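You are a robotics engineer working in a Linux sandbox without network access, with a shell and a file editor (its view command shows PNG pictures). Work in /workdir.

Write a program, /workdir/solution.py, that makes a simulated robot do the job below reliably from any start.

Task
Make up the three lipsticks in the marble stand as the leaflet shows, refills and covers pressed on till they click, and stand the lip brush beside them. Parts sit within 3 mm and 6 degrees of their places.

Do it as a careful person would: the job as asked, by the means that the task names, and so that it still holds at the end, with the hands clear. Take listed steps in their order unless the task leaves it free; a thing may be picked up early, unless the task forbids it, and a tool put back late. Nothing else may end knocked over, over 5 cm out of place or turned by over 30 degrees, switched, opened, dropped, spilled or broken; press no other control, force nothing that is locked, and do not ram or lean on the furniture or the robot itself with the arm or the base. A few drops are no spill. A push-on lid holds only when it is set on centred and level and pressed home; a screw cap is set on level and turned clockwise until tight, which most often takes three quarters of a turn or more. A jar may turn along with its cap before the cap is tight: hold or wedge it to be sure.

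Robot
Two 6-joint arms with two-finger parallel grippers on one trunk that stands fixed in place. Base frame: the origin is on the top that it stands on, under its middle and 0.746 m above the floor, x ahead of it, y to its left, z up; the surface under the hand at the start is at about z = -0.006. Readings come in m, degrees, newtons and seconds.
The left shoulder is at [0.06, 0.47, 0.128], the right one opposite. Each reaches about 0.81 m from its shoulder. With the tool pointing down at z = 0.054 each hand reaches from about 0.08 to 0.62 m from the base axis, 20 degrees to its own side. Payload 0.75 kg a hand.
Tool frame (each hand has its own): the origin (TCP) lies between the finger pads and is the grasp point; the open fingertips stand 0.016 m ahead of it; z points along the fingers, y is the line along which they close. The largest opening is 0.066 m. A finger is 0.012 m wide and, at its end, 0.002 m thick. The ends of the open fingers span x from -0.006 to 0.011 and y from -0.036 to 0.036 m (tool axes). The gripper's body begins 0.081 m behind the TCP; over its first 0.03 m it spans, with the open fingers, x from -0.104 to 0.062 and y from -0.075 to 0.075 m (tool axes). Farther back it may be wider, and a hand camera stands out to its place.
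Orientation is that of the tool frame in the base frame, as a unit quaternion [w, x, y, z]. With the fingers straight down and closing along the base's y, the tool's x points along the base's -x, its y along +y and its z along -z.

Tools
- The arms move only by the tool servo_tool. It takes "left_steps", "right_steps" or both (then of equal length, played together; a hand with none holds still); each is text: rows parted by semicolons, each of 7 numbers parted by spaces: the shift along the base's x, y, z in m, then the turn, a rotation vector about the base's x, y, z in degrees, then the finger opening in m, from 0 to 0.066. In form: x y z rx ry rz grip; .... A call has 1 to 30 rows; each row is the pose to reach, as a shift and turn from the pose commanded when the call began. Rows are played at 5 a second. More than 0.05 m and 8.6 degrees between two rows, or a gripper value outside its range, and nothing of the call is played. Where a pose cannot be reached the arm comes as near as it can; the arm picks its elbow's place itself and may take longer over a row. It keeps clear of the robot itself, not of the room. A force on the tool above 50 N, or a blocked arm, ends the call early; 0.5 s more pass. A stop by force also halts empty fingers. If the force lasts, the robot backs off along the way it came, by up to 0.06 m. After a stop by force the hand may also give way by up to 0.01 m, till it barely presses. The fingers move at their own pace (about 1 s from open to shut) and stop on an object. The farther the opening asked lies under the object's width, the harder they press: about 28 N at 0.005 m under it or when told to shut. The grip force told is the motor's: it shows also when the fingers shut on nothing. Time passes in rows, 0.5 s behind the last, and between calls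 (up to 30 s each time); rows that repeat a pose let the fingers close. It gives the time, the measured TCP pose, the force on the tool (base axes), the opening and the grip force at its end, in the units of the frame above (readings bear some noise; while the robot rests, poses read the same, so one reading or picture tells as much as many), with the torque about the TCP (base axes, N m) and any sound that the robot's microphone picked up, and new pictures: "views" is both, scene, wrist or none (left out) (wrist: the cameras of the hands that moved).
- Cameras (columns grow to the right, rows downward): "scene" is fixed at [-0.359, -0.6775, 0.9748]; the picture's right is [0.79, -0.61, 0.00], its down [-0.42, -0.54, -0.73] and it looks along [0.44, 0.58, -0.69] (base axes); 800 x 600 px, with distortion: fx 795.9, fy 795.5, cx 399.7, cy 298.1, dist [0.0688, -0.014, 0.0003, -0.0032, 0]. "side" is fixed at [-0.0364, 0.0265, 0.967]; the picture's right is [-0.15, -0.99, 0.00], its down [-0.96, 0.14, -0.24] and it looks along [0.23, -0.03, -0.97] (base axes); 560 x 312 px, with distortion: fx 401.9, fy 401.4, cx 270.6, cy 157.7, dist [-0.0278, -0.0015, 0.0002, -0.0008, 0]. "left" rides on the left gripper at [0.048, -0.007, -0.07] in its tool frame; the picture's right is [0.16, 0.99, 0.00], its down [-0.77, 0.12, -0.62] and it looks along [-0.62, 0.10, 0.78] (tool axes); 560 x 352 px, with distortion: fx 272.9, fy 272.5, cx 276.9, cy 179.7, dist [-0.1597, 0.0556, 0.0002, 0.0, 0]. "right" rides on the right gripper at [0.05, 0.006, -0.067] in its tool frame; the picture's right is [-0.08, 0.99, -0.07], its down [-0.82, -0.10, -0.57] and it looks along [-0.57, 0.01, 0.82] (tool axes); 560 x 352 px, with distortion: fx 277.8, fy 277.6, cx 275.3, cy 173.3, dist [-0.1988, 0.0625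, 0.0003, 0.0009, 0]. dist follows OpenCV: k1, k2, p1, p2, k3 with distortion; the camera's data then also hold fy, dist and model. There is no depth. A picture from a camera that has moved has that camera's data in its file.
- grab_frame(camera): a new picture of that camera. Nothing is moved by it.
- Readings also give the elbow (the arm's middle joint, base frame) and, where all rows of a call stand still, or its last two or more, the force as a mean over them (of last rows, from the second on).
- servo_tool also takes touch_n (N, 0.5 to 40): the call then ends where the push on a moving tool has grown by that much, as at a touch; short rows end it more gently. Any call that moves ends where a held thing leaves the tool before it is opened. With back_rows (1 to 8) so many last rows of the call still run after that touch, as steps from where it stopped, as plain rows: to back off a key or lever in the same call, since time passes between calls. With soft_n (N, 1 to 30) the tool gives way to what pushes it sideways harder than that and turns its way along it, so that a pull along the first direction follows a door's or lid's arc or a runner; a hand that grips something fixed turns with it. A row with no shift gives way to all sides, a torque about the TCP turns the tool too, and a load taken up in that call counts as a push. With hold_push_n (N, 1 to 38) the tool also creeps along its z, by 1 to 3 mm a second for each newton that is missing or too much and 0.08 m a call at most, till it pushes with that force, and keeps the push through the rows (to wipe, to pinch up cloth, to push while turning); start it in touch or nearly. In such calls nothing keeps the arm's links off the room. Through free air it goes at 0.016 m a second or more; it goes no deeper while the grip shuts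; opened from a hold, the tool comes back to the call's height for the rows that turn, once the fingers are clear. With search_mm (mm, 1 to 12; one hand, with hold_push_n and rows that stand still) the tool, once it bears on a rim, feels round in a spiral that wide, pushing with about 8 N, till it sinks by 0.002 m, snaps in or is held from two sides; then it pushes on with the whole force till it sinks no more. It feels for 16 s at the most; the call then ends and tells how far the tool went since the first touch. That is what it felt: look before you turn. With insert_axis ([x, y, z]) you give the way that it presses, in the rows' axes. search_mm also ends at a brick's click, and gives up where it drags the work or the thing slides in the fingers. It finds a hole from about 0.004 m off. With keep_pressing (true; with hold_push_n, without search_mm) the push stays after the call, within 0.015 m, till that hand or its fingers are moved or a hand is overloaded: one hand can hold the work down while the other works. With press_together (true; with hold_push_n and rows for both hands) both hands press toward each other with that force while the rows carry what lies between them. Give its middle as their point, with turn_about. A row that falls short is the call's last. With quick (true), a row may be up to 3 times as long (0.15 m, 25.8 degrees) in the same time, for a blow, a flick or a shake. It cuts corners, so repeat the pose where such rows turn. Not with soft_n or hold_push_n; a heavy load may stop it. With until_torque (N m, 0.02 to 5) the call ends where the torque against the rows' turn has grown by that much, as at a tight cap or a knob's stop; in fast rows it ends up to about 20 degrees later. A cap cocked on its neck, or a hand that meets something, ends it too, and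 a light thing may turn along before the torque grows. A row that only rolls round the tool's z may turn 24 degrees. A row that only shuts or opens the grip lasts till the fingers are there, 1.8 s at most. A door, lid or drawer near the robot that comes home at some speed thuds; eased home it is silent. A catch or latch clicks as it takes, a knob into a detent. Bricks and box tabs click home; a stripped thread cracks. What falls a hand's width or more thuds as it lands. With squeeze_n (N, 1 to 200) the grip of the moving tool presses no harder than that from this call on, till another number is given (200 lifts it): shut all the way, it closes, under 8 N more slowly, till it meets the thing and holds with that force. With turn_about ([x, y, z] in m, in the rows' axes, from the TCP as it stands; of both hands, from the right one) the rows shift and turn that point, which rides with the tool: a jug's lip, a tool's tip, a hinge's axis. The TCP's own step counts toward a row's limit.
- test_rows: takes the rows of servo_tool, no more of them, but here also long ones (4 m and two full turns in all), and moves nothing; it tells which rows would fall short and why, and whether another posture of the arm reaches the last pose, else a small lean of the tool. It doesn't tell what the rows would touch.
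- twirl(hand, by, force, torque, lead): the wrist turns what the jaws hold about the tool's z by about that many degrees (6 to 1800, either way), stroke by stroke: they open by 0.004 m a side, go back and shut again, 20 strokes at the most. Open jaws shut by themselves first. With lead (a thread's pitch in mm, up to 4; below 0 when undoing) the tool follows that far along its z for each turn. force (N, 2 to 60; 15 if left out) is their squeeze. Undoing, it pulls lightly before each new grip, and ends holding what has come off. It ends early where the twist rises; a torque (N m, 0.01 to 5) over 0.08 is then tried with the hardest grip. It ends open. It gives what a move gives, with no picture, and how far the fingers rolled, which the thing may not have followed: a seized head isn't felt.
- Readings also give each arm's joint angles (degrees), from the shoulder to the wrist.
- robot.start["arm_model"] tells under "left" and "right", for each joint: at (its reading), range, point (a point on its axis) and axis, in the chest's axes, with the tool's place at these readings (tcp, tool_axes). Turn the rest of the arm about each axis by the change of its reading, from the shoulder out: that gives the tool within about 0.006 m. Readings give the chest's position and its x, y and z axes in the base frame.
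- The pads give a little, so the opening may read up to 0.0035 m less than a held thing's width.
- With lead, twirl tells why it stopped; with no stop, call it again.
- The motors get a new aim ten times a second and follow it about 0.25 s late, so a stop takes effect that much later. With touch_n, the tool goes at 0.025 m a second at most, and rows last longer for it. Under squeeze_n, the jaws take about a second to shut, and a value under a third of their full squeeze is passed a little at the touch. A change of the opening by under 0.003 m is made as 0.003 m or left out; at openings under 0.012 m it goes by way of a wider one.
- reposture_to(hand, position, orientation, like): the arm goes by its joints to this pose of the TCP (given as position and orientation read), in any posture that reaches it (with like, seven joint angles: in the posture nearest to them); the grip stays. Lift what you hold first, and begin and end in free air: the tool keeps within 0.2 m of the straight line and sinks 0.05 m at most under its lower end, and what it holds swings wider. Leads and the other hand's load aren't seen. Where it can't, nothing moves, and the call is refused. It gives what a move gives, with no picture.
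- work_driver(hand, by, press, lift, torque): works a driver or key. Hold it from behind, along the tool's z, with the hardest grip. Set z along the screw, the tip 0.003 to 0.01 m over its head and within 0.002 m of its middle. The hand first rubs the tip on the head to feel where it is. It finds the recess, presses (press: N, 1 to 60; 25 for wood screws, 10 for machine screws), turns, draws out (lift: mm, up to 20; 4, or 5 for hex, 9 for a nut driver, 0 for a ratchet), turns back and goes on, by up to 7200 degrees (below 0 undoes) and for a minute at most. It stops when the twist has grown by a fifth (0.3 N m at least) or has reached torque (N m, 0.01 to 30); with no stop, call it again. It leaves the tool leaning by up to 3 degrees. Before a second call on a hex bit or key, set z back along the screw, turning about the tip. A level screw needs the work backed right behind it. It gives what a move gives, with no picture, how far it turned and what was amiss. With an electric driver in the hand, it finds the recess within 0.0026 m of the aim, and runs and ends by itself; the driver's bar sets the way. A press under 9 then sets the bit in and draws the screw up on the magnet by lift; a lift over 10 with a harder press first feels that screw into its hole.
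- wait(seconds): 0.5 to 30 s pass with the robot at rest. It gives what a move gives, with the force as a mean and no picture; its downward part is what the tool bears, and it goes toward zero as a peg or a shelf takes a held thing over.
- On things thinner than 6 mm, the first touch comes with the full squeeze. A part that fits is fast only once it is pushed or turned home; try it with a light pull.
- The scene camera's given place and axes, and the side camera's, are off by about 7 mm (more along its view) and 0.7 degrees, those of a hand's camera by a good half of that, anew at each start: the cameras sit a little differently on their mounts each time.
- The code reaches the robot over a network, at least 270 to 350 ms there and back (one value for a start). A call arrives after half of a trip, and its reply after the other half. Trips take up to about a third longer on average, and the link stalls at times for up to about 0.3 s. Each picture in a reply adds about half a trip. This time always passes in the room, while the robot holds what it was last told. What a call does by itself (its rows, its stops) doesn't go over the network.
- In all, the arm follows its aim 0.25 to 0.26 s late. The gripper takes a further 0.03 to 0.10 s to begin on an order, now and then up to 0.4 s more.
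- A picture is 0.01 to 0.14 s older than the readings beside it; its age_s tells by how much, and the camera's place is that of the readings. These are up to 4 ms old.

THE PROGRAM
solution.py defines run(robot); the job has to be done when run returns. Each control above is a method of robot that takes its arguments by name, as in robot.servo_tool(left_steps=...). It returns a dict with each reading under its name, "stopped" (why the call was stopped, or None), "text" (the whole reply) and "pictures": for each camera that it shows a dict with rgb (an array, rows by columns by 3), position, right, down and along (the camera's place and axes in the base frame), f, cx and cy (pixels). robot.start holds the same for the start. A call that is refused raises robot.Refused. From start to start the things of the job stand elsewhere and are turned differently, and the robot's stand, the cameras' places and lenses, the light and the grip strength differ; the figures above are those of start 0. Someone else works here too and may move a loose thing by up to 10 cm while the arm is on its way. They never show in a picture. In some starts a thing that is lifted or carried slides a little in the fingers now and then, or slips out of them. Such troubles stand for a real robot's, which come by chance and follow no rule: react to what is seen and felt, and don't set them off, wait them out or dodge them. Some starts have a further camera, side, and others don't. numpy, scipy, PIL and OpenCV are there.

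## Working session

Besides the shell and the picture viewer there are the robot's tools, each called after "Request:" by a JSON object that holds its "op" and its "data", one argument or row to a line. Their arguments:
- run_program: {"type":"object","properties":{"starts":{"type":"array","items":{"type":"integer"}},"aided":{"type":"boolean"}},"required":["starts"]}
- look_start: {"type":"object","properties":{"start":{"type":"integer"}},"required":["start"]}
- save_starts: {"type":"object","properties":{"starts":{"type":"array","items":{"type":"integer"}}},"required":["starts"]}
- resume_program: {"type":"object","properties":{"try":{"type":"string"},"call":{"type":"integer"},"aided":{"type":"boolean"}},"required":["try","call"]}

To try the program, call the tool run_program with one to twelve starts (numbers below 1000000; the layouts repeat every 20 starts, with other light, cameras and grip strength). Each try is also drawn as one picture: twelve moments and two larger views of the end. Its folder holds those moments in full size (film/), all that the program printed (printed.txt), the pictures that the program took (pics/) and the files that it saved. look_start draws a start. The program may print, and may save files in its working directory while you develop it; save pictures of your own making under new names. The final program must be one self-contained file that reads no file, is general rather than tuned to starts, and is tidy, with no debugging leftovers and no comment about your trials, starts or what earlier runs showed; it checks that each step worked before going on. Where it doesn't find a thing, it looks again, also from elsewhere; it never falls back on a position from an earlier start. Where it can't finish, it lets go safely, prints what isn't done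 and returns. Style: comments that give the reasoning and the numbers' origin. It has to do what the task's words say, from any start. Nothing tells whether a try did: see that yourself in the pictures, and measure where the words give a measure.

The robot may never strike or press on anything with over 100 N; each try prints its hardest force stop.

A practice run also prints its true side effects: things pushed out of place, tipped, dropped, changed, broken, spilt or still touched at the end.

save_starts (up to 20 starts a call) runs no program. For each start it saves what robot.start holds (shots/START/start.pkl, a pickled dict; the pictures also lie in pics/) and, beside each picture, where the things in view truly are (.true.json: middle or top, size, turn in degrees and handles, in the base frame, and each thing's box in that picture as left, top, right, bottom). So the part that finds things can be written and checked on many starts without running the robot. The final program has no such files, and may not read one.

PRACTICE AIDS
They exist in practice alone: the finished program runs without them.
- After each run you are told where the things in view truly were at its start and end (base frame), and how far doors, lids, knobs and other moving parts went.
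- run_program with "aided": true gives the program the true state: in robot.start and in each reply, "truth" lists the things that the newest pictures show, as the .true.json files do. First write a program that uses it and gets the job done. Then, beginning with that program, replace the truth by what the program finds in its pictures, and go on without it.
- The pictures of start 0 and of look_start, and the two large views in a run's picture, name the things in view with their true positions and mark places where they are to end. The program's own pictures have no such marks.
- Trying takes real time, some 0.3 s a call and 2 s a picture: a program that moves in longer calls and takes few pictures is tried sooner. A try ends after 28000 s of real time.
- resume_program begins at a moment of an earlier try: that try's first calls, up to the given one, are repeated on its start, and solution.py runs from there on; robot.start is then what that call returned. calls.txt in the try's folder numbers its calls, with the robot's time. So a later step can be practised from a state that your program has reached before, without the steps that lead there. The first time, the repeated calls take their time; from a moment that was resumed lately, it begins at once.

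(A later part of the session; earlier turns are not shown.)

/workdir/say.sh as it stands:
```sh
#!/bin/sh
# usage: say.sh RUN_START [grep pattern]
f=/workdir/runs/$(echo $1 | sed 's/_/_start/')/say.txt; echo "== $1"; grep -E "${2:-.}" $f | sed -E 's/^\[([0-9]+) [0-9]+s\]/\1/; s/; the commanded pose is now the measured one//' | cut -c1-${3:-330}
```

```bash
cd /workdir && cat src/60_arm.py src/65_room.py src/70_survey.py
```

```text
# ---------------------------------------------------------------------------
# An arm. Each joint is a spring with dry friction: it follows its aim only
# when that leads it by more than some slack, and gravity shifts that band.
# ---------------------------------------------------------------------------

# Measured on the arm: torque against lead, and the lead in slow moves to either side.
STIFFNESS = np.array([43, 240, 215, 78, 37, 10])                # N m per radian
SLACK = np.array([0.11, 0.77, 0.35, 0.11, 0.15, 0.12]) * DEG
SAG = np.array([0, 0.8, 0.25, 0, 0.25, 0]) * DEG

OPEN, FULL_SQUEEZE = 66 * MM, 200
ROW_SHIFT, ROW_TURN = 45 * MM, 8.3 * DEG                        # just under servo_tool's limits


class Arm:
    def __init__(self, robot, side):
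        self.robot, self.side = robot, side
        model, chest = robot.start["arm_model"][side], np.round(robot.start["chest position"], 3)
        self.shoulder = chest + model["point"][1]
        tool_axes = Rotation.from_matrix(np.transpose(model["tool_axes"])).as_matrix()
        self.told_mount = (inverse(pose(chest + model["tcp"], tool_axes))
                           @ told_camera(robot.start["pictures"][side]))
        self.zeros, self.mount, self.foot = np.zeros(6), self.told_mount, pose(self.shoulder)
        self.white = np.full(3, 160.0)
        self.load = None        # the part in the fingers, with its pose in the tool's frame
        self.load_gap = 0.0
        self.clicked = False
        self.read(robot.start)
        self.aim, self.opening, self.squeeze = self.joints - SAG, OPEN, FULL_SQUEEZE
        self.bias = -SAG        # the lead at which a joint's friction bears nothing

    def read(self, reply):
        mirror = -1 if self.side == "left" else 1
        rough = np.delete(reply[f"{self.side}_joint angles"], 2) * DEG * [mirror, 1, 1, mirror, 1, mirror]
        # The angles are rounded to 0.1 degrees, which is 1 mm at the tool; its position to 0.1 mm.
        miss = reply[f"{self.side}_position"] - self.shoulder - forward(rough)[:3, 3]
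        self.joints = rough + np.linalg.pinv(jacobian(rough)[:3]) @ miss
        self.gap = reply[f"{self.side}_finger_gap"]
        self.force = length(np.array(reply[f"{self.side}_force"]))
        # A push fit snaps as it takes, and pops if it comes off again.
        heard = str(reply.get("heard"))
        self.clicked = (self.clicked or "snap" in heard or "click" in heard) and "pop" not in heard

    def tool_at(self, joints):
        return self.foot @ forward(joints + self.zeros)

    def joints_for(self, tool):
        return backward(inverse(self.foot) @ tool) - self.zeros

    @property
    def tool(self):
        return self.tool_at(self.joints)

    @property
    def held(self):
        return self.load.at(self.tool @ self.load.pose)

    def balls(self, joints, opening, bare=False):
        """The forearm and the hand, with its load unless `bare`, as balls in the room."""
        finger = FINGER_BALLS + [0, opening / 2, 0, 0]
        camera = [*self.mount[:3, 3] - 15 * MM * UP, 21 * MM]
        hand = np.r_[finger, finger * [1, -1, 1, 1], BODY_BALLS, [camera]]
        if self.load and not bare:
            hand = np.r_[hand, np.pad(self.load.skin[::8], ((0, 0), (0, 1)))]
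        elbow, wrist = carry(self.foot, joint_frames(joints + self.zeros)[0][2:4])
        return np.r_[np.c_[carry(self.tool_at(joints), hand[:, :3]), hand[:, 3]],
                     np.c_[np.linspace(elbow, wrist, 8), np.full(8, 45 * MM)]]

    def picture(self):
        return Picture(self.robot.grab_frame(camera=self.side)["pictures"][self.side], self)

    def send(self, aims):
        """One call that leads the joints through these aims. Returns why it fell short, if it did.
        Rows count from the commanded pose, which isn't told: `aim` keeps track of it."""
        start = forward(self.aim)
        rows = [[*twist_between(start, forward(aim)) / np.repeat([1, DEG], 3), self.opening] for aim in aims]
        steps = ";".join(" ".join(f"{value:.5f}" for value in row) for row in rows)
        try:
            reply = self.robot.servo_tool(**{f"{self.side}_steps": steps}, squeeze_n=self.squeeze)
        except self.robot.Refused as refusal:
            raise Trouble(f"a move was refused: {refusal}") from refusal
        self.read(reply)
        self.aim, fault = aims[-1], reply["stopped"]
        if fault:
            self.aim, self.bias = self.joints, -SAG
        elif f"{self.side} hand out of reach" in reply["text"]:
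            self.aim, self.bias = self.joints - SAG, -SAG
            fault = f"the {self.side} arm fell short"
        # The pads give by 1 mm or so; far more than that, and the fingers have lost their hold.
        if self.load and self.gap < self.load_gap - 5 * MM:
            lost, self.load = self.load, None
            raise Trouble(f"the {lost} slipped out of the fingers")
        return fault

    def play(self, aims):
        # Twenty rows stay short of half a turn, beyond which a rotation vector is ambiguous.
        for first in range(0, len(aims), 20):
            fault = self.send(aims[first:first + 20])
            if fault:
                raise Trouble(fault)

    def follow(self, way, pace=0.65):
        """Move through these joint angles, to within the slack. Pace 1 would be the fastest
        that rows allow; at two thirds of it even a blow on a wall stays far under 100 N."""
        corners = [self.aim] + [joints - SAG for joints in way]
        self.play([aim for a, b in zip(corners, corners[1:]) for aim in stations(a, b, pace)]
                  + corners[-1:])
        # At the start and after a stop the commanded pose is only guessed;
        # where the arm comes to rest reveals it by and by.
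        off = self.joints - SAG - self.aim
        miss = jacobian(self.joints) @ off
        if length(miss[:3]) > 35 * MM or length(miss[3:]) > 6 * DEG:
            self.aim = self.aim + off
            raise Trouble(f"the {self.side} arm did not arrive")
        self.aim = self.aim + 0.08 * off
        lead = self.aim - self.joints
        self.bias = np.clip((self.bias - SAG) / 2, lead - SLACK, lead + SLACK)

    def creep(self, tool):
        """One slow move toward a pose. Returns what each joint is still short of it."""
        goal = self.joints_for(tool)
        if joint_margin(goal) < -5 * DEG:
            raise Trouble(f"the {self.side} arm is at the end of its reach")
        step = goal - self.joints
        # A joint that is as good as there gets no lead beyond the bias: friction holds it.
        aim = goal + self.bias + SLACK * np.sign(step) * (abs(step) > 0.07 * DEG)
        relaxed = self.joints + self.bias
        self.play(stations(self.aim, relaxed, 0.5) + stations(relaxed, aim, 0.12))
        return goal - self.joints

    def settle(self, tool, tolerance=1.5 * MM):
        """Creep until the tool is at this pose; tells whether the way was free. Each move
        ends some 0.6 mm off by chance, so a few tries are all that is of use."""
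        for _ in range(4):
            short = np.clip(self.creep(tool), -0.7 * DEG, 0.7 * DEG)
            # In free air the bias stays within a degree; more would only press on an obstacle.
            self.bias = np.clip(self.bias + 0.4 * short, -SAG - DEG, -SAG + DEG)
            miss = length(self.tool[:3, 3] - tool[:3, 3])
            if miss < tolerance:
                break
        return miss < 5 * MM

    def press(self, force, joints):
        """Bear straight down with this force (N) from these joint angles. Aiming lower
        instead would also push sideways, since the joints differ in stiffness."""
        wrench = -force * np.r_[UP, np.cross(self.tool[:3, :3] @ PINCH, UP)]
        lead = jacobian(joints + self.zeros).T @ wrench / STIFFNESS
        friction = np.clip(3 * lead, -SLACK, SLACK)
        self.send(stations(self.aim, joints + self.bias + lead + friction, 0.15))

    def relax(self):
        self.press(0, self.joints)

    def set_fingers(self, opening, squeeze=FULL_SQUEEZE):
        self.opening, self.squeeze = min(opening, OPEN), squeeze
        self.play([self.aim] * (2 if squeeze == FULL_SQUEEZE else 8))

    def line_to(self, tool):
        """Joint angles along the straight way to a pose, as far as the arm reaches."""
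        twist = twist_between(self.tool, tool)
        shares = np.linspace(0, 1, int(length(twist[:3]) / (15 * MM)) + 2)[1:]
        way = (self.joints_for(nudged(self.tool, twist * share)) for share in shares)
        return list(itertools.takewhile(lambda joints: joint_margin(joints) > -3 * DEG, way))


def stations(start, end, pace):
    """Even steps from one set of joint angles to another, each short enough for a row."""
    count = 1
    while True:
        steps = list(np.linspace(start, end, count + 1))
        tools = [forward(joints) for joints in steps]
        twists = np.array([twist_between(a, b) for a, b in zip(tools, tools[1:])])
        excess = max(length(twists[:, :3]).max() / ROW_SHIFT, length(twists[:, 3:]).max() / ROW_TURN) / pace
        if excess <= 1:
            return steps[1:]
        count = int(count * excess) + 1


# ---------------------------------------------------------------------------
# The room: what is known to stand where, and how an arm gets round it
# ---------------------------------------------------------------------------

BERTH = 15 * MM     # kept from everything in fast moves, which stray by about 1 cm
# Drawn in like this, the hand is 0.3 m over the table and clear of the work at any waist angle.
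TUCKED = np.array([0, -25, 100, 0, 98, 0]) * DEG
# In this direction (tool axes) the hand's camera looks past the fingertips.
SIGHT = rot_y(-22 * DEG)


class Room:
    def __init__(self, robot):
        self.arms = [Arm(robot, side) for side in ("left", "right")]
        self.chance = np.random.default_rng(0)
        self.table = -6 * MM    # as the robot's description has it, until the stand tells
        # How high things may reach that are not known yet: at first, the leaflet.
        self.unknown_height = 2 * LEAFLET_HALF[1] * np.sin(LEAFLET_SLOPE) * MM
        self.stand = self.leaflet = self.rack = None
        self.sightings = []     # those that the arms were first calibrated on
        self.loose = []
        # The parts as the leaflet has them, with their poses in the stand's frame, and those that are in.
        self.seats, self.seated = [], []

    def on_stand(self, seat):
        return seat.at(self.stand.pose @ seat.pose)

    @property
    def built(self):
        return list(map(self.on_stand, self.seated))

    @property
    def next_seats(self):
        """The seats that are still to be filled in the leaflet's present step."""
        empty = [seat for seat in self.seats if seat not in self.seated]
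        return [seat for seat in empty if seat.kind == empty[0].kind]

    @property
    def fixtures(self):
        feet = [Thing("foot", pose([*arm.shoulder[:2], self.table])) for arm in self.arms]
        blocks = filter(None, (self.stand, self.leaflet, self.rack))
        return [Thing("pole", pose(self.table * UP)), *feet, *blocks, *self.built]

    @property
    def bounds(self):
        """Spaces that the arms keep out of."""
        spaces = [Thing("mast", pose([-0.14, 0, 0]))]
        if self.leaflet:
            level = rot_z(heading(self.leaflet.pose[:3, 0]))
            top = self.leaflet.point([0, LEAFLET_HALF[1] * MM, 0])
            spaces.append(Thing("wall", pose(top * [1, 1, 0] + 0.1 * level[:, 1], level)))
        return spaces

    def things(self, but=None):
        return self.fixtures + [part for part in self.loose if part is not but]

    def lacks(self, kind):
        """Whether fewer parts of a kind are known for sure than the set has."""
        known = [*self.seated, *(arm.load for arm in self.arms if arm.load),
                 *(part for part in self.loose if part.match > GOOD_BLOCK)]
        return sum(part.kind == kind for part in known) < COUNTS[kind]

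    def other(self, arm):
        return self.arms[arm is self.arms[0]]

    def nearest_arms(self, place):
        return sorted(self.arms, key=lambda arm: length(arm.shoulder - place))

    def berth(self, arm, way, also=()):
        """The arm's distance from everything, for each set of joint angles in `way`."""
        balls = np.array([arm.balls(joints, max(arm.gap, arm.opening)) for joints in way])
        other = self.other(arm)
        others = np.concatenate([other.balls(other.joints, other.gap), *also])
        return np.minimum.reduce([clearance(balls, self.things() + self.bounds), ball_clearance(balls, others),
                                  lowest(balls) - self.table - self.unknown_height])

    def shortfall(self, arm, corners):
        """By how much a way through these joint angles passes too close to something."""
        way = [arm.joints] + [q for a, b in zip([arm.joints, *corners], corners) for q in stations(a, b, 0.4)]
        berths = self.berth(arm, way)
        tips = np.array([forward(joints)[:3, 3] for joints in way])
        # Where an end of the way lies close to something, the way has to draw off from there.
        needed = [berths[end] - 3 * MM + 0.2 * length(tips - tips[end]) for end in (0, -1)]
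        return (np.minimum(BERTH, np.minimum(*needed)) - berths).max()

    def route(self, arm, goal, detours=0, leeway=0.0):
        """A free way to these joint angles, or None: with the arm drawn in at either
        end as far as needed, else by one of so many random detours."""
        def drawn_in(joints, share):
            return joints + (TUCKED - joints) * [0, share, share, share, share, 0]

        ways = [[drawn_in(arm.joints, first), drawn_in(goal, last), goal]
                for first, last in sorted(itertools.product((0, 0.25, 0.55, 1), repeat=2), key=sum)]
        for share in self.chance.uniform(0, 1, detours):
            via = arm.joints + (goal - arm.joints) * share + self.chance.normal(0, 20 * DEG, 6)
            ways.append([np.clip(via, JOINT_LOW, JOINT_HIGH), goal])
        return next((way for way in ways if self.shortfall(arm, way) < leeway), None)

    def travel(self, arm, goal):
        way = self.route(arm, goal, 40) or self.route(arm, goal, 100, BERTH / 2)
        if way is None:
            raise Trouble(f"the {arm.side} arm finds no free way")
        arm.follow(way)

    def park(self, arm):
        if abs(arm.joints - TUCKED)[:5].max() > 5 * DEG:
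            self.travel(arm, TUCKED)

    def above(self, arm, tool):
        """The pose over this one from which the arm may move fast, or the highest in reach."""
        for _ in range(14):
            higher = shifted(tool, 10 * MM * UP)
            if joint_margin(arm.joints_for(higher)) < 0:
                break
            tool = higher
            if self.berth(arm, [arm.joints_for(tool)])[0] > BERTH + 5 * MM:
                break
        return tool

    def come_down(self, arm, tool):
        self.travel(arm, arm.joints_for(self.above(arm, tool)))
        arm.follow(arm.line_to(tool), 0.35)

    def rise(self, arm):
        arm.follow(arm.line_to(self.above(arm, arm.tool)), 0.3)

    def vantages(self, arm, place, distances, slopes):
        """Random joint angles that aim the camera at a place, and its eye for each.
        Distances (m) and slopes above the level (degrees) are ranges."""
        count = 4000
        angles = self.chance.uniform([-180, 90 + slopes[0], -180], [180, 90 + slopes[1], 180], (count, 3))
        sights = Rotation.from_euler("ZYZ", angles, degrees=True).as_matrix()
        eyes = place - sights[..., 2] * self.chance.uniform(*distances, (count, 1))
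        tools = np.tile(np.eye(4), (count, 1, 1))
        tools[:, :3, :3] = sights @ SIGHT.T
        tools[:, :3, 3] = eyes - tools[:, :3, :3] @ arm.mount[:3, 3]
        joints = arm.joints_for(tools)
        reached = joint_margin(joints) > 0
        return joints[reached], eyes[reached]

    def hidden(self, place, eyes):
        """From which eyes something hides the place, other than what is at it."""
        return np.any([t.hides(place, eyes, 2 * MM) for t in self.things() if t.distance(place) > 4 * MM], 0)

    def look(self, arm, place, distances, slopes, dislike, also=()):
        """A picture of a place from the free vantage whose eye is least disliked; None if
        there is none. `also` are further balls to keep clear of."""
        if not arm.load:
            arm.opening = OPEN
        joints, eyes = self.vantages(arm, place, distances, slopes)
        costs = dislike(eyes) + 5 * length(eyes - place) + 0.1 * length(joints - arm.joints)
        for batch in np.array_split(joints[np.argsort(costs)], 20):
            for goal in batch[self.berth(arm, batch, also) > BERTH + 3 * MM][:2] if len(batch) else ():
                way = self.route(arm, goal)
                if way:
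                    arm.follow(way)
                    return arm.picture()
        return None

    def look_around(self, place, count, distances, slopes):
        """Pictures of a place from directions well apart."""
        pictures = []

        def dislike(eyes):
            alike = [np.maximum(unit(eyes - place) @ unit(p.eye - place) - 0.4, 0) ** 2 for p in pictures]
            return 6 * sum(alike) + 3 * self.hidden(place, eyes)

        for arm in sorted(self.nearest_arms(place), key=lambda arm: arm.load is not None):
            while len(pictures) < count:
                self.park(self.other(arm))
                picture = self.look(arm, place, distances, slopes, dislike)
                if picture is None:
                    break
                pictures.append(picture)
        return pictures


def lowest(balls):
    return (balls[..., 2] - balls[..., 3]).min(-1)


def clearance(balls, things, most=80 * MM):
    """For each set of balls, its distance from the nearest thing."""
    gaps = np.full(balls.shape[:-1], most)
    for thing in things:
        near = length(balls[..., :3] - thing.place) - balls[..., 3] < thing.shape.radius * thing.size + most
        gaps[near] = np.minimum(gaps[near], thing.distance(balls[near][:, :3]) - balls[near][:, 3])
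    return gaps.min(-1)


def ball_clearance(balls, others):
    return np.array([(cdist(b[:, :3], others[:, :3]) - b[:, 3:] - others[:, 3]).min() for b in balls])


# ---------------------------------------------------------------------------
# Looking over the work
# ---------------------------------------------------------------------------

# Each colour's tint and its green level against white. Light shifts these a lot, but
# alike for all three, so the colours of a kind are always told apart together.
LACQUERS = {"teal": (-0.45, -0.05, 0.35), "white": (0.05, -0.1, 0.65), "navy": (-0.05, 0.4, 0.2)}
WAXES = {"pink": (0.5, 0.0, 0.42), "red": (0.78, -0.1, 0.26), "purple": (0.42, 0.25, 0.23)}
PALETTES = {"case": LACQUERS, "cover": LACQUERS, "refill": WAXES, "brush": {"black": (0, 0, 1)}}


def colours_of(shades, palette):
    """The different names from the palette that suit these shades best."""
    def misfit(shade, name):
        red, blue, green = palette[name]
        return length(np.subtract([*tint(shade), 0.5 * np.log(shade[1])], [red, blue, 0.5 * np.log(green)])) ** 2

    return min(itertools.permutations(palette, len(shades)), key=lambda names: sum(map(misfit, shades, names)))


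def get_bearings(room, arm):
    """Find the stand and the leaflet roughly, from higher up than anything stands."""
    for each in room.arms:
        room.park(each)
    # The work lies where both arms reach; the leaflet faces the robot from behind it.
    middle, back = np.array([0.22, 0, room.table]), np.array([0.42, 0, room.table])
    pictures = [room.look(arm, middle, (0.36, 0.44), (70, 90), lambda eyes: 0)] + [
        room.look(arm, back + [0, y, 0], (0.4, 0.5), (45, 70), lambda eyes, y=y: 10 * abs(eyes[:, 1] - y))
        for y in np.array([-0.05, 0.15]) * np.sign(arm.shoulder[1])]
    pictures = list(filter(None, pictures))
    stands = [spot_stand(p, room.table + STAND_HEIGHT * MM, (0.94, 1, 1.06)) for p in pictures]
    stand = best_of(stands)
    if not stand or stand.match < GOOD_BLOCK:
        raise Trouble("the stand is nowhere to be seen")
    room.stand = stand.at(pose(stand.place, rot_z(heading(stand.pose[:3, 0]))))
    arm.white = marble_colour(stand, pictures[stands.index(stand)])
    # The leaflet is taken to be a little nearer than it looks, to be safe.
    leaflet = spot_leaflet(pictures, room.table)
    room.leaflet = leaflet.at(shifted(leaflet.pose, [-10 * MM, 0, 0]))
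    room.unknown_height = 2 * HALF_LENGTH["brush"] * MM


def calibration_postures(room, arm, count=9):
    """Postures that look at the stand and differ as much as possible."""
    joints = room.vantages(arm, room.stand.place, (0.2, 0.3), (35, 90))[0][:400]
    # Before calibration, the hand and the leaflet may each be some centimetres off.
    joints = joints[room.berth(arm, joints) > 30 * MM]
    if len(joints) < count:
        raise Trouble(f"the {arm.side} hand finds too few places to see the stand from")
    spread, chosen = joints * [2, 2, 1.5, 1.5, 1.5, 0.7], [0]
    while len(chosen) < count:
        chosen.append(cdist(spread, spread[chosen]).min(1).argmax())
    return sorted(joints[chosen], key=lambda q: q[5])


def calibrate_arms(room):
    """Calibrate both arms on the stand."""
    left, right = room.arms
    lefts, rights = [], []
    for arm, postures in ((right, rights), (left, lefts)):
        room.park(arm)
        postures += calibration_postures(room, arm)
    # One arm looks both first and last, so that it shows if the stand is moved meanwhile.
    pictures = []
    for arm, postures in ((right, rights[::2]), (left, lefts), (right, rights[1::2])):
        room.park(room.other(arm))
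        for way in filter(None, (room.route(arm, joints) for joints in postures)):
            arm.follow(way)
            pictures.append(arm.picture())
    stand = room.stand
    fits = [(p, spot_stand(p, stand.place[2], [stand.size])) for p in pictures]
    sightings = [Sighting(stand, p, seen) for p, seen in fits if seen.match > GOOD_BLOCK]
    while min(sum(s.picture.arm is arm for s in sightings) for arm in room.arms) >= 6:
        calibrate(room.arms, sightings)
        misses = [np.percentile(np.r_[abs(s.misses()), 9], 75) for s in sightings]
        if max(misses) < 1:
            break
        sightings.pop(np.argmax(misses))
    else:
        raise Trouble("the pictures of the stand do not agree")
    pictures = [s.picture.place() for s in sightings]
    room.sightings = sightings_of(stand.at(stand.pose), pictures)
    for arm in room.arms:
        arm.white = np.median([marble_colour(stand, p) for p in pictures if p.arm is arm], axis=0)
    room.table = stand.point([0, 0, -STAND_HEIGHT * MM])[2]


def survey(room, spread=1.0):
    """Find everything anew, in the strip before the leaflet; `spread` widens it."""
    front = room.leaflet.point([0, -LEAFLET_HALF[1] * MM, 0])[0]
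    pictures = []
    for y, back in itertools.product((-0.2, -0.03, 0.03, 0.2), (0.08, 0.27)):
        place = np.array([max(front - back * spread, 0.1), y * spread, room.table])
        pictures += room.look_around(place, 2, (0.27, 0.34), (50, 85))
    find_blocks(room, pictures)
    size = room.stand.size
    parts = racked_parts(room.rack, pictures) if room.rack else []
    # A part that was lost may have dropped into a seat.
    sitting = [fit(seat, views_of(seat.place, pictures, ()), doubt_of(1, 3, 4, 2), room.fixtures)
               for seat in map(room.on_stand, room.next_seats)]
    parts += [part for part in sitting if part.match > GOOD_BLOCK]
    known = room.fixtures + parts
    spots = seeds(pictures, room.table, known)
    room.loose = parts + find_parts(spots, pictures, size, room.table, known)
    # What may still turn up unseen is a part that someone has moved: a refill's height at most.
    room.unknown_height = 2 * HALF_LENGTH["refill"] * size * MM
    # While a part is missing, each seed that could be it gets a closer look.
    for kinds, place in spots:
        if any(map(room.lacks, kinds)) and all(part.distance(place) > 12 * MM for part in room.loose):
            room.loose += find_parts([(kinds, place)], close_looks(room, place), size, room.table, room.things())


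def close_looks(room, place):
    return room.look_around(place, 3, (0.17, 0.25), (35, 75))


def find_blocks(room, pictures):
    """Find the stand, the rack and the leaflet. These pictures have the blocks in
    all their corners, so they also sharpen the calibration."""
    find_stand(room, pictures)
    stand = room.stand
    rack = fit(spot_block("rack", pictures, room.table + RACK_HEIGHT * stand.size * MM, [stand.size]),
               pictures, doubt_of(2, 1, 0, 2), [stand])
    room.rack = rack if rack.match > GOOD_PART and not rack.overlaps(stand) else None
    sightings = room.sightings + sightings_of(stand, pictures, room.built)
    calibrate(room.arms, sightings + (sightings_of(rack, pictures, [stand]) if room.rack else []))
    for picture in pictures:
        picture.place()
    room.table = stand.point([0, 0, -STAND_HEIGHT * MM])[2]
    room.leaflet = fit_leaflet([room.leaflet, spot_leaflet(pictures, room.table)], pictures,
                               doubt_of(10, 2, 1, 2), [stand])


def find_stand(room, pictures):
    """Fit the stand where it was and where the pictures hint at it, and keep the best."""
    spotted = spot_block("stand", pictures, room.stand.place[2], [room.stand.size])
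    stand = best_of(fit(guess, pictures, doubt_of(2, 0, 0, 2), riders=room.seated)
                    for guess in (room.stand, spotted, spotted.at(spotted.pose @ pose(axes=rot_z(np.pi)))))
    if stand.match < GOOD_PART:
        raise Trouble("the stand is nowhere to be seen")
    room.stand = stand


def refit_rack(room, pictures, place):
    """Follow the rack in close looks at a place beside it: it is light, and gives way to a finger."""
    if room.rack and room.rack.distance(place) < 40 * MM:
        seen = fit(room.rack, pictures, doubt_of(2, 0, 0, 1.5), room.loose)
        if seen.match > GOOD_BLOCK:
            room.rack = seen


def inspect(room, part):
    """Replace a loose part by what close looks show of it; None if it isn't there."""
    pictures = close_looks(room, part.place)
    refit_rack(room, pictures, part.place)
    others = room.things(but=part)
    seed = part.point(UP * SEED_HEIGHT.get(part.kind, 0) * MM)
    seen = best_of(filter(None, [refit(part, pictures, others),
                                 recognise([part.kind], seed, part.size, pictures, room.table, others)]))
    room.loose.remove(part)
    if seen.match < GOOD_PART:
        return None
    seen.colour = part.colour
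    room.loose.append(seen)
    return seen


def read_leaflet(room, places, half, palette):
    """The colours drawn at these places of the leaflet, as two looks agree on them."""
    place = room.leaflet.point(np.r_[places[1], 0] * MM)
    readings = []
    for arm in np.repeat(room.nearest_arms(place), 3):
        room.park(room.other(arm))
        picture = room.look(arm, place, (0.2, 0.3), (10, 65),
                            lambda eyes: -2 * unit(eyes - place) @ room.leaflet.pose[:3, 2])
        sheet = picture and fit(room.leaflet, [picture], doubt_of(2, 2, 0.5, 0.5))
        # From this close, the sheet matches by 0.7 or more; slid along its edges, by up to 0.5.
        shades = sheet and sheet.match > 0.6 and drawn_shades(sheet, picture, places, half)
        if shades:
            colours = colours_of(shades, palette)
            if colours in readings:
                return colours
            readings.append(colours)
    raise Trouble("the leaflet can't be read")
```

```bash
cd /workdir && cat src/85_inserting.py src/90_job.py dev/hook.py; ./say.sh 013_10 'PLAN|PRINT|SURVEY|DONE' 200
```

```text
# ---------------------------------------------------------------------------
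# Setting a part in. It finds its way in from about 1 mm off, so the other
# hand's camera watches from the side, and the last of the way is felt.
# ---------------------------------------------------------------------------

LANDINGS = 18       # enough to feel over all that lies within 3 mm
# The parts that click, and where fingertips can bear on them from above, given like HOLDS:
# 3 mm over the cover's top, and over the ledge round the refill's wax.
LEDGES = {"refill": [(15, 12)], "cover": [(31.5, 6)]}


def tool_over(arm, seat, height):
    return shifted(seat, height * UP) @ inverse(arm.load.pose)


def foot_offset(arm, seat):
    """Where the held part's lower end is, from where it will be when seated."""
    foot = -HALF_LENGTH[arm.load.kind] * MM * UP
    return arm.held.point(foot) - arm.load.at(seat).point(foot)


def post_watcher(room, arm, seat, depth, former_eyes):
    """Aim the other hand's camera at the rim, past this hand's fingers and from a new side.
    It looks along their line of closing, since a part shifts and swings across that line."""
    rim = arm.load.at(seat).point(-HALF_LENGTH[arm.load.kind] * MM * UP) + depth * UP
    place = rim + 15 * MM * UP
    tool = tool_over(arm, seat, depth)
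    hand = arm.balls(arm.joints_for(tool), arm.gap, bare=True)

    def dislike(eyes):
        sights, offsets = unit(eyes - place), hand[:, :3] - place
        passes = np.sqrt(abs(length(offsets) ** 2 - np.maximum(sights @ offsets.T, 0) ** 2)) - hand[:, 3]
        return (3 * room.hidden(rim + 3 * MM * UP, eyes) + 4 * ramp(passes.min(1), 12 * MM, 2 * MM)
                - 2 * abs(unit(sights * [1, 1, 0]) @ tool[:3, 1])
                + sum(2 * (sights @ unit(eye - place) > 0.9) for eye in former_eyes))

    sweep = [arm.balls(arm.joints_for(tool_over(arm, seat, up * MM)), arm.gap) for up in range(0, 61, 15)]
    picture = room.look(room.other(arm), place, (0.17, 0.32), (15, 55), dislike, sweep)
    if picture is None:
        raise Trouble("the other hand finds no place to watch from")
    former_eyes.append(picture.eye)
    if not anchor(room, picture, arm.held):
        raise Trouble("the stand has moved")


def anchor(room, picture, held):
    """Correct a picture's pose by the stand in it, so that it measures against the stand.
    Tells whether the stand is where it was taken to be."""
    seen = fit(room.stand, [picture], doubt_of(1.5, 0.7, 0.2, 0.5), [held], riders=room.seated)
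    there = seen.match > GOOD_PART and length(seen.place - room.stand.place) < 6 * MM
    if there:
        picture.camera = room.stand.pose @ inverse(seen.pose) @ picture.camera
    return there


def gauge(room, arm):
    """Measure with both cameras how the part sits in the fingers."""
    held = arm.held
    pictures = own, side = arm.picture(), room.other(arm).picture()
    side.blank_finger(arm.tool, arm.gap, np.sign(carry(inverse(arm.tool), side.eye)[1]))
    anchor(room, own, held)
    if not anchor(room, side, held):
        raise Trouble("the stand has moved")
    square = SPINS[held.kind] == 4
    seen = fit(held, pictures, doubt_of(0.8, 0.8, 1.2, square), room.fixtures)
    slid = fit(held, pictures, doubt_of(3, 3, 6, 3 * square), room.fixtures, searches=2)
    if slid.edge_match > seen.edge_match + 0.06:
        seen = slid
    if seen.edge_match < GOOD_PART:
        raise Trouble(f"the {held} can't be made out in the fingers")
    arm.load = held.at(inverse(arm.tool) @ seen.pose)
    return seen


def sink(arm, goal):
    """Lower the part to this pose in steps of 4 mm. Where it catches, a light push
    slides it down a chamfer, though not off a rim. Tells whether it got there."""
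    stalls, height = 0, foot_offset(arm, goal)[2]
    while stalls < 3 and not arm.clicked and height > (3 if stalls else 1.5) * MM:
        if stalls == 2:
            arm.press(7, arm.joints)
        else:
            arm.creep(tool_over(arm, goal, max(height - 4 * MM, -MM)))
        before, height = height, foot_offset(arm, goal)[2]
        stalls = stalls + 1 if before - height < MM else 0
    return arm.clicked or height < 5 * MM


def likeliest(misses):
    """Where the seat most likely is, from where the cameras have it (to about 1.3 mm),
    after the part has met a rim at each of these offsets."""
    span = np.linspace(-4, 4, 33) * MM
    offsets = lattice(span, span, [0])
    odds = np.exp(-length(offsets) / (1.3 * MM))
    for miss in misses:
        odds *= 1 - 0.9 * np.exp(-0.5 * (length(offsets[:, :2] - miss[:2]) / MM) ** 2)
    return offsets[odds.argmax()]


def feel_in(room, arm, seat, rim, end, new_view):
    """Bring the held part past a rim and down to `end`; both are heights over its seat."""
    misses = []
    for landing in range(1, LANDINGS + 1):
        arm.settle(tool_over(arm, seat, rim + 6 * MM))
        # Each view errs in its own way.
        if landing % 5 == 0:
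            new_view()
        gauge(room, arm)
        aimed = shifted(seat, likeliest(misses))
        arm.settle(tool_over(arm, aimed, rim + 2.5 * MM), MM)
        arm.clicked = False
        if sink(arm, shifted(aimed, end * UP)):
            return
        misses.append(foot_offset(arm, seat))
    raise Trouble(f"the {arm.load} does not go in")


def press_home(arm, way):
    """Press ever harder until it clicks, which it has to within this `way` down. A push
    fit takes up to about 28 N; with the joints' friction, that reads as up to 39."""
    joints, floor = arm.joints, arm.tool[2, 3] - way
    for force in range(5, 36, 3):
        if arm.clicked or arm.force > 39 or arm.tool[2, 3] < floor:
            return
        arm.press(force, joints)


def press_from_above(room, part):
    """Press a part home with the fingertips, where they slid down its sides. Tells whether it clicked."""
    plan, = plan_moves(room, part, [part.pose], [part.pose], LEDGES)
    if plan.cost == np.inf:
        return False
    arm = plan.arm
    reach(room, part, plan)
    arm.clicked = False
    # The fingers only come to rest on the wax.
    arm.set_fingers(0, squeeze=2)
    arm.creep(shifted(arm.tool, -3 * MM * UP))
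    press_home(arm, 6 * MM)
    draw_off(room, arm, part)
    return arm.clicked


def sits_right(room, seat, pictures):
    """Whether the pictures show a part within the task's 3 mm and 6 degrees of its seat."""
    part = room.on_stand(seat)
    others = [room.stand] + [room.on_stand(other) for other in room.seated if other is not seat]
    seen = max((fit(part, pictures, doubt_of(0.5, 0.7, 1, 1) * wider, others) for wider in (1, 3)),
               key=lambda seen: seen.edge_match)
    off = twist_between(part.pose, seen.pose)
    return seen.edge_match > GOOD_PART and length(off[:3]) < 3 * MM and length(off[3:5]) < 6 * DEG


def check_seated(room, seat):
    """Look with both cameras where the stand now is, and whether the part sits in it."""
    pictures = [arm.picture() for arm in room.arms]
    room.stand = fit(room.stand, pictures, doubt_of(2, 0, 0, 1), room.built + [room.on_stand(seat)])
    return sits_right(room, seat, pictures)


def set_in(room, arm, seat, goal):
    """Bring the held part to its seat, press it home if it clicks, and leave it there.
    `goal` is the seat's pose in the room, spun to suit the grip."""
    part = arm.load.at(goal)
    depth = SEAT_DEPTH[part.kind] * part.size * MM
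    tops = [t.skin[:, 2].max() for t in room.built if length((t.place - part.place)[:2]) < 10 * MM]
    first_rim = max([depth, *(tops - part.skin[:, 2].min())])
    new_view = partial(post_watcher, room, arm, goal, depth, [])
    room.park(room.other(arm))
    room.travel(arm, arm.joints_for(room.above(arm, tool_over(arm, goal, first_rim + 10 * MM))))
    new_view()
    # The part may have slid down in the fingers, so it is first gauged from well above.
    arm.follow(arm.line_to(tool_over(arm, goal, first_rim + 18 * MM)), 0.3)
    gauge(room, arm)
    if part.kind == "cover":
        feel_in(room, arm, goal, first_rim, depth + 8 * MM, new_view)
    feel_in(room, arm, goal, depth, 0, new_view)
    if part.kind in LEDGES:
        press_home(arm, foot_offset(arm, goal)[2] + 2.5 * MM)
    part = let_go(room, arm, goal)
    home = check_seated(room, seat)
    if part.kind in LEDGES:
        part.pose = room.on_stand(seat).pose
        home = arm.clicked or home and press_from_above(room, part)
    if not home:
        raise Trouble(f"the {part} is not home")
    room.loose.remove(part)
    room.seated.append(seat)
    room.park(room.other(arm))


# ---------------------------------------------------------------------------
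# The job
# ---------------------------------------------------------------------------

ATTEMPTS = 8    # in a row, without a further part going in


def install(room, part, seat):
    """Bring a loose part to its seat."""
    for _ in range(3):
        plan, direct = choose_plan(room, part, room.on_stand(seat).pose)
        pick_up(room, part, plan)
        if direct:
            return set_in(room, plan.arm, seat, plan.goal)
        laid = lay_down(room, plan.arm, plan.goal)
        part = inspect(room, laid)
        if part is None:
            raise Trouble(f"the {laid} did not stay where it was laid")
    raise Trouble(f"the {part} can't be turned upright")


def name_parts(room, kind, colours):
    """The loose parts of a kind by their colours, after a close look at each."""
    seen = [inspect(room, part) for part in room.loose[:] if part.kind == kind]
    parts = sorted(filter(None, seen), key=lambda part: -part.match)[:len(colours)]
    if len(parts) < len(colours):
        raise Trouble(f"a {kind} is not to be seen")
    names = colours_of([part.shade for part in parts], {name: PALETTES[kind][name] for name in colours})
    for part, name in zip(parts, names):
        part.colour = name
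    return dict(zip(names, parts))


def back_off(room):
    """Get the hands up and away, keeping hold of what they still hold."""
    for arm in sorted(room.arms, key=lambda arm: arm.tool[2, 3]):
        with suppress(Trouble):
            arm.relax()
        with suppress(Trouble):
            if not arm.load:
                arm.set_fingers(max(arm.opening, arm.gap + 8 * MM))
            room.rise(arm)
    # Either arm may be in the other's way at first.
    for arm in 2 * room.arms:
        with suppress(Trouble):
            room.park(arm)


def put_away(room, arm):
    """Leave the held part on a free spot of the table. A round one would not stay
    standing, so it is laid as flat as the grip allows."""
    for tilt in (90, 0, 65) if SPINS[arm.load.kind] == 4 else (90, 65, 45):
        goal = best_goal(room, arm, resting_poses(room, arm.load, tilt * DEG))
        if goal is not None:
            room.park(room.other(arm))
            return lay_down(room, arm, goal)
    raise Trouble(f"there is no place for the {arm.load}")


def read_seats(room):
    """The parts in the order of the leaflet's steps. It shows the colours from
    the far end of the stand to the brush's; a cover matches its case."""
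    lacquers = read_leaflet(room, DRAWN_COVERS, 5, LACQUERS)
    waxes = read_leaflet(room, DRAWN_REFILLS, 8, WAXES)
    steps = (("case", lacquers, POCKETS), ("refill", waxes, POCKETS),
             ("cover", lacquers, POCKETS), ("brush", ["black"], [BRUSH_HOLE]))
    size = room.stand.size
    return [Thing(kind, pose(np.array([x, 0, SEAT_HEIGHT[kind]]) * size * MM), size, colour)
            for kind, colours, places in steps for colour, x in zip(colours, places)]


def work(room, attempt):
    """Look over the table and do the rest of the job. Each attempt goes about it a little differently."""
    if not room.sightings:
        get_bearings(room, room.arms[attempt % 2 - 1])
        calibrate_arms(room)
    survey(room, 1.35 if attempt % 3 == 2 else 1)
    room.seats = room.seats or read_seats(room)
    for arm in room.arms:
        if arm.load:
            seat, = (seat for seat in room.next_seats if seat.colour == arm.load.colour)
            goal = best_goal(room, arm, [room.on_stand(seat).pose])
            # A part that keeps failing gets a fresh grip.
            if goal is None or attempt % 3 == 0:
                put_away(room, arm)
            else:
                set_in(room, arm, seat, goal)
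    while room.next_seats:
        # The order changes, in case one part is in another's way.
        seats = np.roll(room.next_seats, attempt)
        parts = name_parts(room, seats[0].kind, [seat.colour for seat in seats])
        for seat in seats:
            install(room, parts[seat.colour], seat)


def report(room):
    """Take a last look at the stand, and print what isn't done."""
    astray = []
    with suppress(Trouble):
        if room.seated:
            pictures = room.look_around(room.stand.place + 30 * MM * UP, 3, (0.22, 0.3), (25, 55))
            find_stand(room, pictures)
            # A cover that has clicked stands for its whole lipstick.
            astray = [seat for seat in room.seated
                      if seat.kind in ("cover", "brush") and not sits_right(room, seat, pictures)]
    undone = [str(seat) for seat in room.seats if seat not in room.seated or seat in astray]
    if undone or not room.seats:
        print(f"Not in place: {', '.join(undone) or 'all parts'}.")
    else:
        print("The three lipsticks are made up, and the brush stands beside them.")


def run(robot):
    room = Room(robot)
    attempt = 0
    while attempt < ATTEMPTS:
        before = len(room.seated)
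        try:
            work(room, attempt)
            break
        except Trouble as trouble:
            print(f"Setback: {trouble}.")
            back_off(room)
        attempt = 1 if len(room.seated) > before else attempt + 1
    for arm in room.arms:
        if arm.load:
            with suppress(Trouble):
                put_away(room, arm)
    report(room)
    back_off(room)

# ---- dev hook
import pickle, time, copy, traceback
np.set_printoptions(suppress=True,linewidth=200,precision=2)
LOG=[]; TRUTH={}; STATE={'room':None,'tag':'','n':0,'t':0}
def say(*a): LOG.append(dict(say=' '.join(map(str,('[%d %.0fs]'%(STATE['n'],STATE['t']),*a)))))
def tw(a,b): return (twist_between(a,b)/np.repeat([MM,DEG],3)).round(1)
def dump_things(ts): return [(t.kind,t.pose,t.size,t.colour) for t in ts]
class Spy:
    def __init__(s,r): s.r=r; s.start=r.start; s.Refused=r.Refused
    def __getattr__(s,name):
        def call(**k):
            r=getattr(s.r,name)(**k); STATE['n']+=1; STATE['t']=r.get('t',STATE['t']); STATE['last']=r
            if r.get('truth'): TRUTH['now']=r['truth']
            stack=[f.name for f in traceback.extract_stack()[-14:-1]]
            LOG.append(dict(n=STATE['n'],name=name,args=k,stack=stack,reply={a:b for a,b in r.items() if a!='pictures'}))
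            for a in r:
                if 'sound' in a or 'hear' in a: say('SOUND',a,r[a])
            if r.get('stopped'): say('STOPPED',r['stopped'],stack[-4:])
            return r
        return call
_picture=Arm.picture
def _pic(s):
    p=_picture(s); room=STATE['room']; d=dict(STATE['last']['pictures'][s.side]); d['rgb']=cv2.imencode('.png',d['rgb'])[1]
    p.n=STATE['n']
    LOG[-1].update(pic=d,side=s.side,cal=(s.zeros,s.mount,s.foot,s.white,s.gap),things=dump_things(room.things()),held=dump_things([a.held for a in room.arms if a.load]),tools={a.side:(a.tool,a.gap) for a in room.arms},table=room.table)
    return p
Arm.picture=_pic
_send=Arm.send
def _pl(s,aims,**k):
    n=STATE['n']
    try: return _send(s,aims,**k)
    finally:
        if STATE['n']>n: [d for d in LOG[-4:] if 'n' in d][-1].update(side=s.side,aim=s.aim,joints=s.joints,tool=s.tool,load=s.load and s.load.pose)
Arm.send=_pl
_init=Room.__init__
def _in(s,robot): _init(s,robot); STATE['room']=s
Room.__init__=_in
def true_near(kind,place):
    c=[t for t in TRUTH.get('now',[]) if t['name'].endswith(kind)]
    return min(c,key=lambda t:length(t['centre']-place)) if c else None
def true_rel(kind,place):
    st=true_near('stand',place); t=true_near(kind,place)
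    if not(st and t): return None
    return ((np.array(t['centre'])-[*st['centre'][:2],st['foot_top_z'][1]])@rot_z(st['yaw']*DEG)/MM/(st['size'][0]/.17)).round(1),(t['yaw']-st['yaw']+45)%90-45,t['tilt']
def f1(v): return '['+' '.join('%.1f'%x for x in v)+']'
def tr(kind,place):
    t=true_rel(kind,place); return '' if t is None else 'true %s y%d t%d'%(f1(t[0]),t[1],t[2])
def wrap(name,after=None,before=None,owner=None):
    f=getattr(owner,name) if owner else globals()[name]
    def g(*a,**k):
        b=before(*a,**k) if before else None; r=f(*a,**k)
        if after: after(r,b,*a,**k)
        return r
    if owner: setattr(owner,name,g)
    else: globals()[name]=g
_print=print
def print(*a): say('PRINT',*a); _print(*a)
def _off(arm):
    seat=STATE.get('seat')
    if seat is None or not arm.load: return f1((arm.tool[:3,3]-STATE.get('z0',0))/MM)+'F%.0f'%arm.force
    tip=-UP*HALF_LENGTH[arm.load.kind]*MM; return f1((arm.held.point(tip)-arm.load.at(seat).point(tip))/MM)+'F%.0f'%STATE['last'].get(arm.side+'_force',[0,0,0])[2]
wrap('calibrate_arms',lambda r,b,room:say('cal',r,'%.3f'%room.stand.size))
wrap('survey',lambda r,b,room,*a,**k:say('SURVEY stand %.2f leaf %.2f rack %.2f'%(room.stand.match,room.leaflet.match,room.rack.match if room.rack else 0),*['%s %.2f'%(p.kind[:2],p.match) for p in room.loose]))
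wrap('read_leaflet',lambda r,*a:say('leaflet',r))
wrap('inspect',lambda r,b,room,p:say('inspect',p,f1(p.place/MM),r and '%.2f %s lean %.0f (%.2f %.2f %.2f)'%(r.match,f1(tw(p.pose,r.pose)[:3]),lean(r.pose)/DEG,*tint(r.shade),r.shade[1])))
wrap('choose_plan',lambda r,b,room,p,seat:say('PLAN',p,'direct' if r[1] else 'MOVE',r[0].arm.side,'c%.1f'%r[0].cost,'lean %.0f %.0f w%.0f'%(180-lean(p.pose@r[0].grip)/DEG,np.sign(r[0].grip[2,0])*(180-lean(r[0].goal@r[0].grip)/DEG),r[0].width/MM)))
wrap('last_look',lambda r,b,room,arm,p:say(' look %.2f'%r.edge_match,f1(tw(p.pose,r.pose))))
wrap('pick_up',lambda r,b,room,p,plan:say(' gap %.1f of %.1f'%(plan.arm.gap/MM,plan.width/MM)))
wrap('gauge',lambda r,b,room,arm,*a,**k:say(' gauge %.2f'%r.edge_match,f1(tw(b.pose,arm.held.pose)),'rel',f1(room.stand.nominal(arm.held.place)/MM),'t%.0f'%(lean(arm.held.pose)/DEG),tr(b.kind,b.place)),lambda room,arm,*a,**k:arm.held)
def _s0(arm,seat): STATE['seat']=seat; STATE['trace']=[_off(arm)]
def _s1(r,b,arm,seat): say(' sink',r,*STATE['trace']); STATE['trace']=[]
wrap('sink',_s1,_s0)
def _p0(arm,way): STATE['z0']=arm.tool[:3,3].copy(); STATE['trace']=[_off(arm)]
def _p1(r,b,arm,way): say(' press',arm.clicked,'gap %.1f'%(arm.gap/MM),*STATE['trace']); STATE['trace']=[]
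wrap('press_home',_p1,_p0)
wrap('sidestep',lambda r,*a:r.any() and say(' sidestep',f1(r/MM)))
for _n,_t in (('creep',''),('press','P')): wrap(_n,lambda r,b,arm,*a,_t=_t:STATE.setdefault('trace',[]).append(_t+_off(arm)),owner=Arm)
wrap('check_seated',lambda r,b,room,p:say(' DONE',r,tr(p.kind,room.on_stand(p).place),'stand',f1(tw(b.pose,room.stand.pose)[[0,1,5]])),lambda room,*a:room.stand)
_ph=press_home
def press_home(arm,way):
    if TOPTEST and arm.load and len(STATE['room'].seated) in (3,5,7): return
    _ph(arm,way)
TOPTEST=True
_run=run
def run(robot):
    t0=time.time()
    try: _run(Spy(robot))
    except Exception: say(traceback.format_exc()); _print(traceback.format_exc()[-500:])
    finally:
        pickle.dump([dict(start={k:v for k,v in robot.start.items()})]+LOG,open('log.pkl','wb'))
        open('say.txt','w').write('\n'.join(d['say'] for d in LOG if 'say' in d)+'\n'); _print('real %.0fs'%(time.time()-t0))
== 013_10
108 SURVEY stand 0.69 leaf 0.75 rack 0.64 re 0.78 br 0.87 ca 0.78 re 0.76 co 0.76 co 0.73 re 0.73 ca 0.69 co 0.67 ca 0.49
144 PLAN navy case direct left c1.8 lean 0 -0 w24
184  DONE True true [-60.8 0.1 3.9] y0 t0 stand [0.1 0.2 -0.2]
186 PLAN white case direct left c2.1 lean 0 -0 w24
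221  DONE True true [-18.5 0.0 3.9] y0 t0 stand [-0.4 -0.2 -0.3]
223 PLAN teal case direct left c2.3 lean 0 -0 w24
258  DONE True true [23.4 -0.4 3.9] y0 t0 stand [-0.4 0.9 0.1]
282 PLAN red refill MOVE left c2.9 lean 0 5 w15
310 PLAN red refill direct left c5.3 lean 50 40 w15
319 PRINT Setback: the fingers are held up over the red refill.
369 SURVEY stand 0.67 leaf 0.74 rack 0.65 re 0.80 br 0.87 co 0.79 co 0.76 re 0.75 re 0.74 co 0.64
392 PLAN purple refill direct left c11.2 lean 39 50 w15
432  DONE True true [22.9 0.4 34.4] y-13 t0 stand [0.6 -0.3 -0.2]
450 PLAN red refill direct left c5.4 lean 50 40 w15
458 PRINT Setback: the fingers are held up over the red refill.
506 SURVEY stand 0.67 leaf 0.71 rack 0.65 re 0.79 br 0.86 co 0.77 re 0.76 co 0.71 co 0.68
521 PLAN pink refill direct left c1.6 lean 0 -0 w15
564  DONE True true [-17.7 0.5 33.4] y-16 t0 stand [0.2 -0.3 0.1]
566 PLAN red refill direct left c5.3 lean 50 40 w15
577 PRINT Setback: the fingers are held up over the red refill.
626 SURVEY stand 0.65 leaf 0.74 rack 0.68 br 0.87 re 0.76 co 0.75 co 0.74 co 0.69
634 PLAN red refill direct left c5.3 lean 50 40 w15
642 PRINT Setback: the fingers are held up over the red refill.
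692 SURVEY stand 0.65 leaf 0.76 rack 0.69 br 0.85 co 0.82 co 0.76 re 0.76 co 0.72
700 PLAN red refill direct left c5.4 lean 50 40 w15
708 PRINT Setback: the fingers are held up over the red refill.
756 SURVEY stand 0.65 leaf 0.72 rack 0.69 br 0.86 re 0.76 co 0.74 co 0.70 co 0.66
763 PLAN red refill direct left c5.2 lean 50 40 w15
773 PRINT Setback: the fingers are held up over the red refill.
823 SURVEY stand 0.65 leaf 0.74 rack 0.70 br 0.83 re 0.75 co 0.74 co 0.72 co 0.66
831 PLAN red refill direct left c5.4 lean 50 40 w15
839 PRINT Setback: the fingers are held up over the red refill.
889 SURVEY stand 0.64 leaf 0.74 rack 0.67 br 0.87 co 0.79 re 0.76 co 0.69 co 0.67
896 PLAN red refill direct left c5.3 lean 50 40 w15
907 PRINT Setback: the fingers are held up over the red refill.
957 SURVEY stand 0.63 leaf 0.71 rack 0.66 br 0.89 co 0.75 re 0.75 co 0.72 co 0.67
964 PLAN red refill direct left c5.1 lean 50 40 w15
974 PRINT Setback: the fingers are held up over the red refill.
1025 SURVEY stand 0.65 leaf 0.74 rack 0.70 br 0.85 co 0.81 re 0.75 co 0.73 co 0.69
1032 PLAN red refill direct left c5.3 lean 50 40 w15
1041 PRINT Setback: the fingers are held up over the red refill.
1057 PRINT Not in place: red refill, navy cover, white cover, teal cover, black brush.
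```

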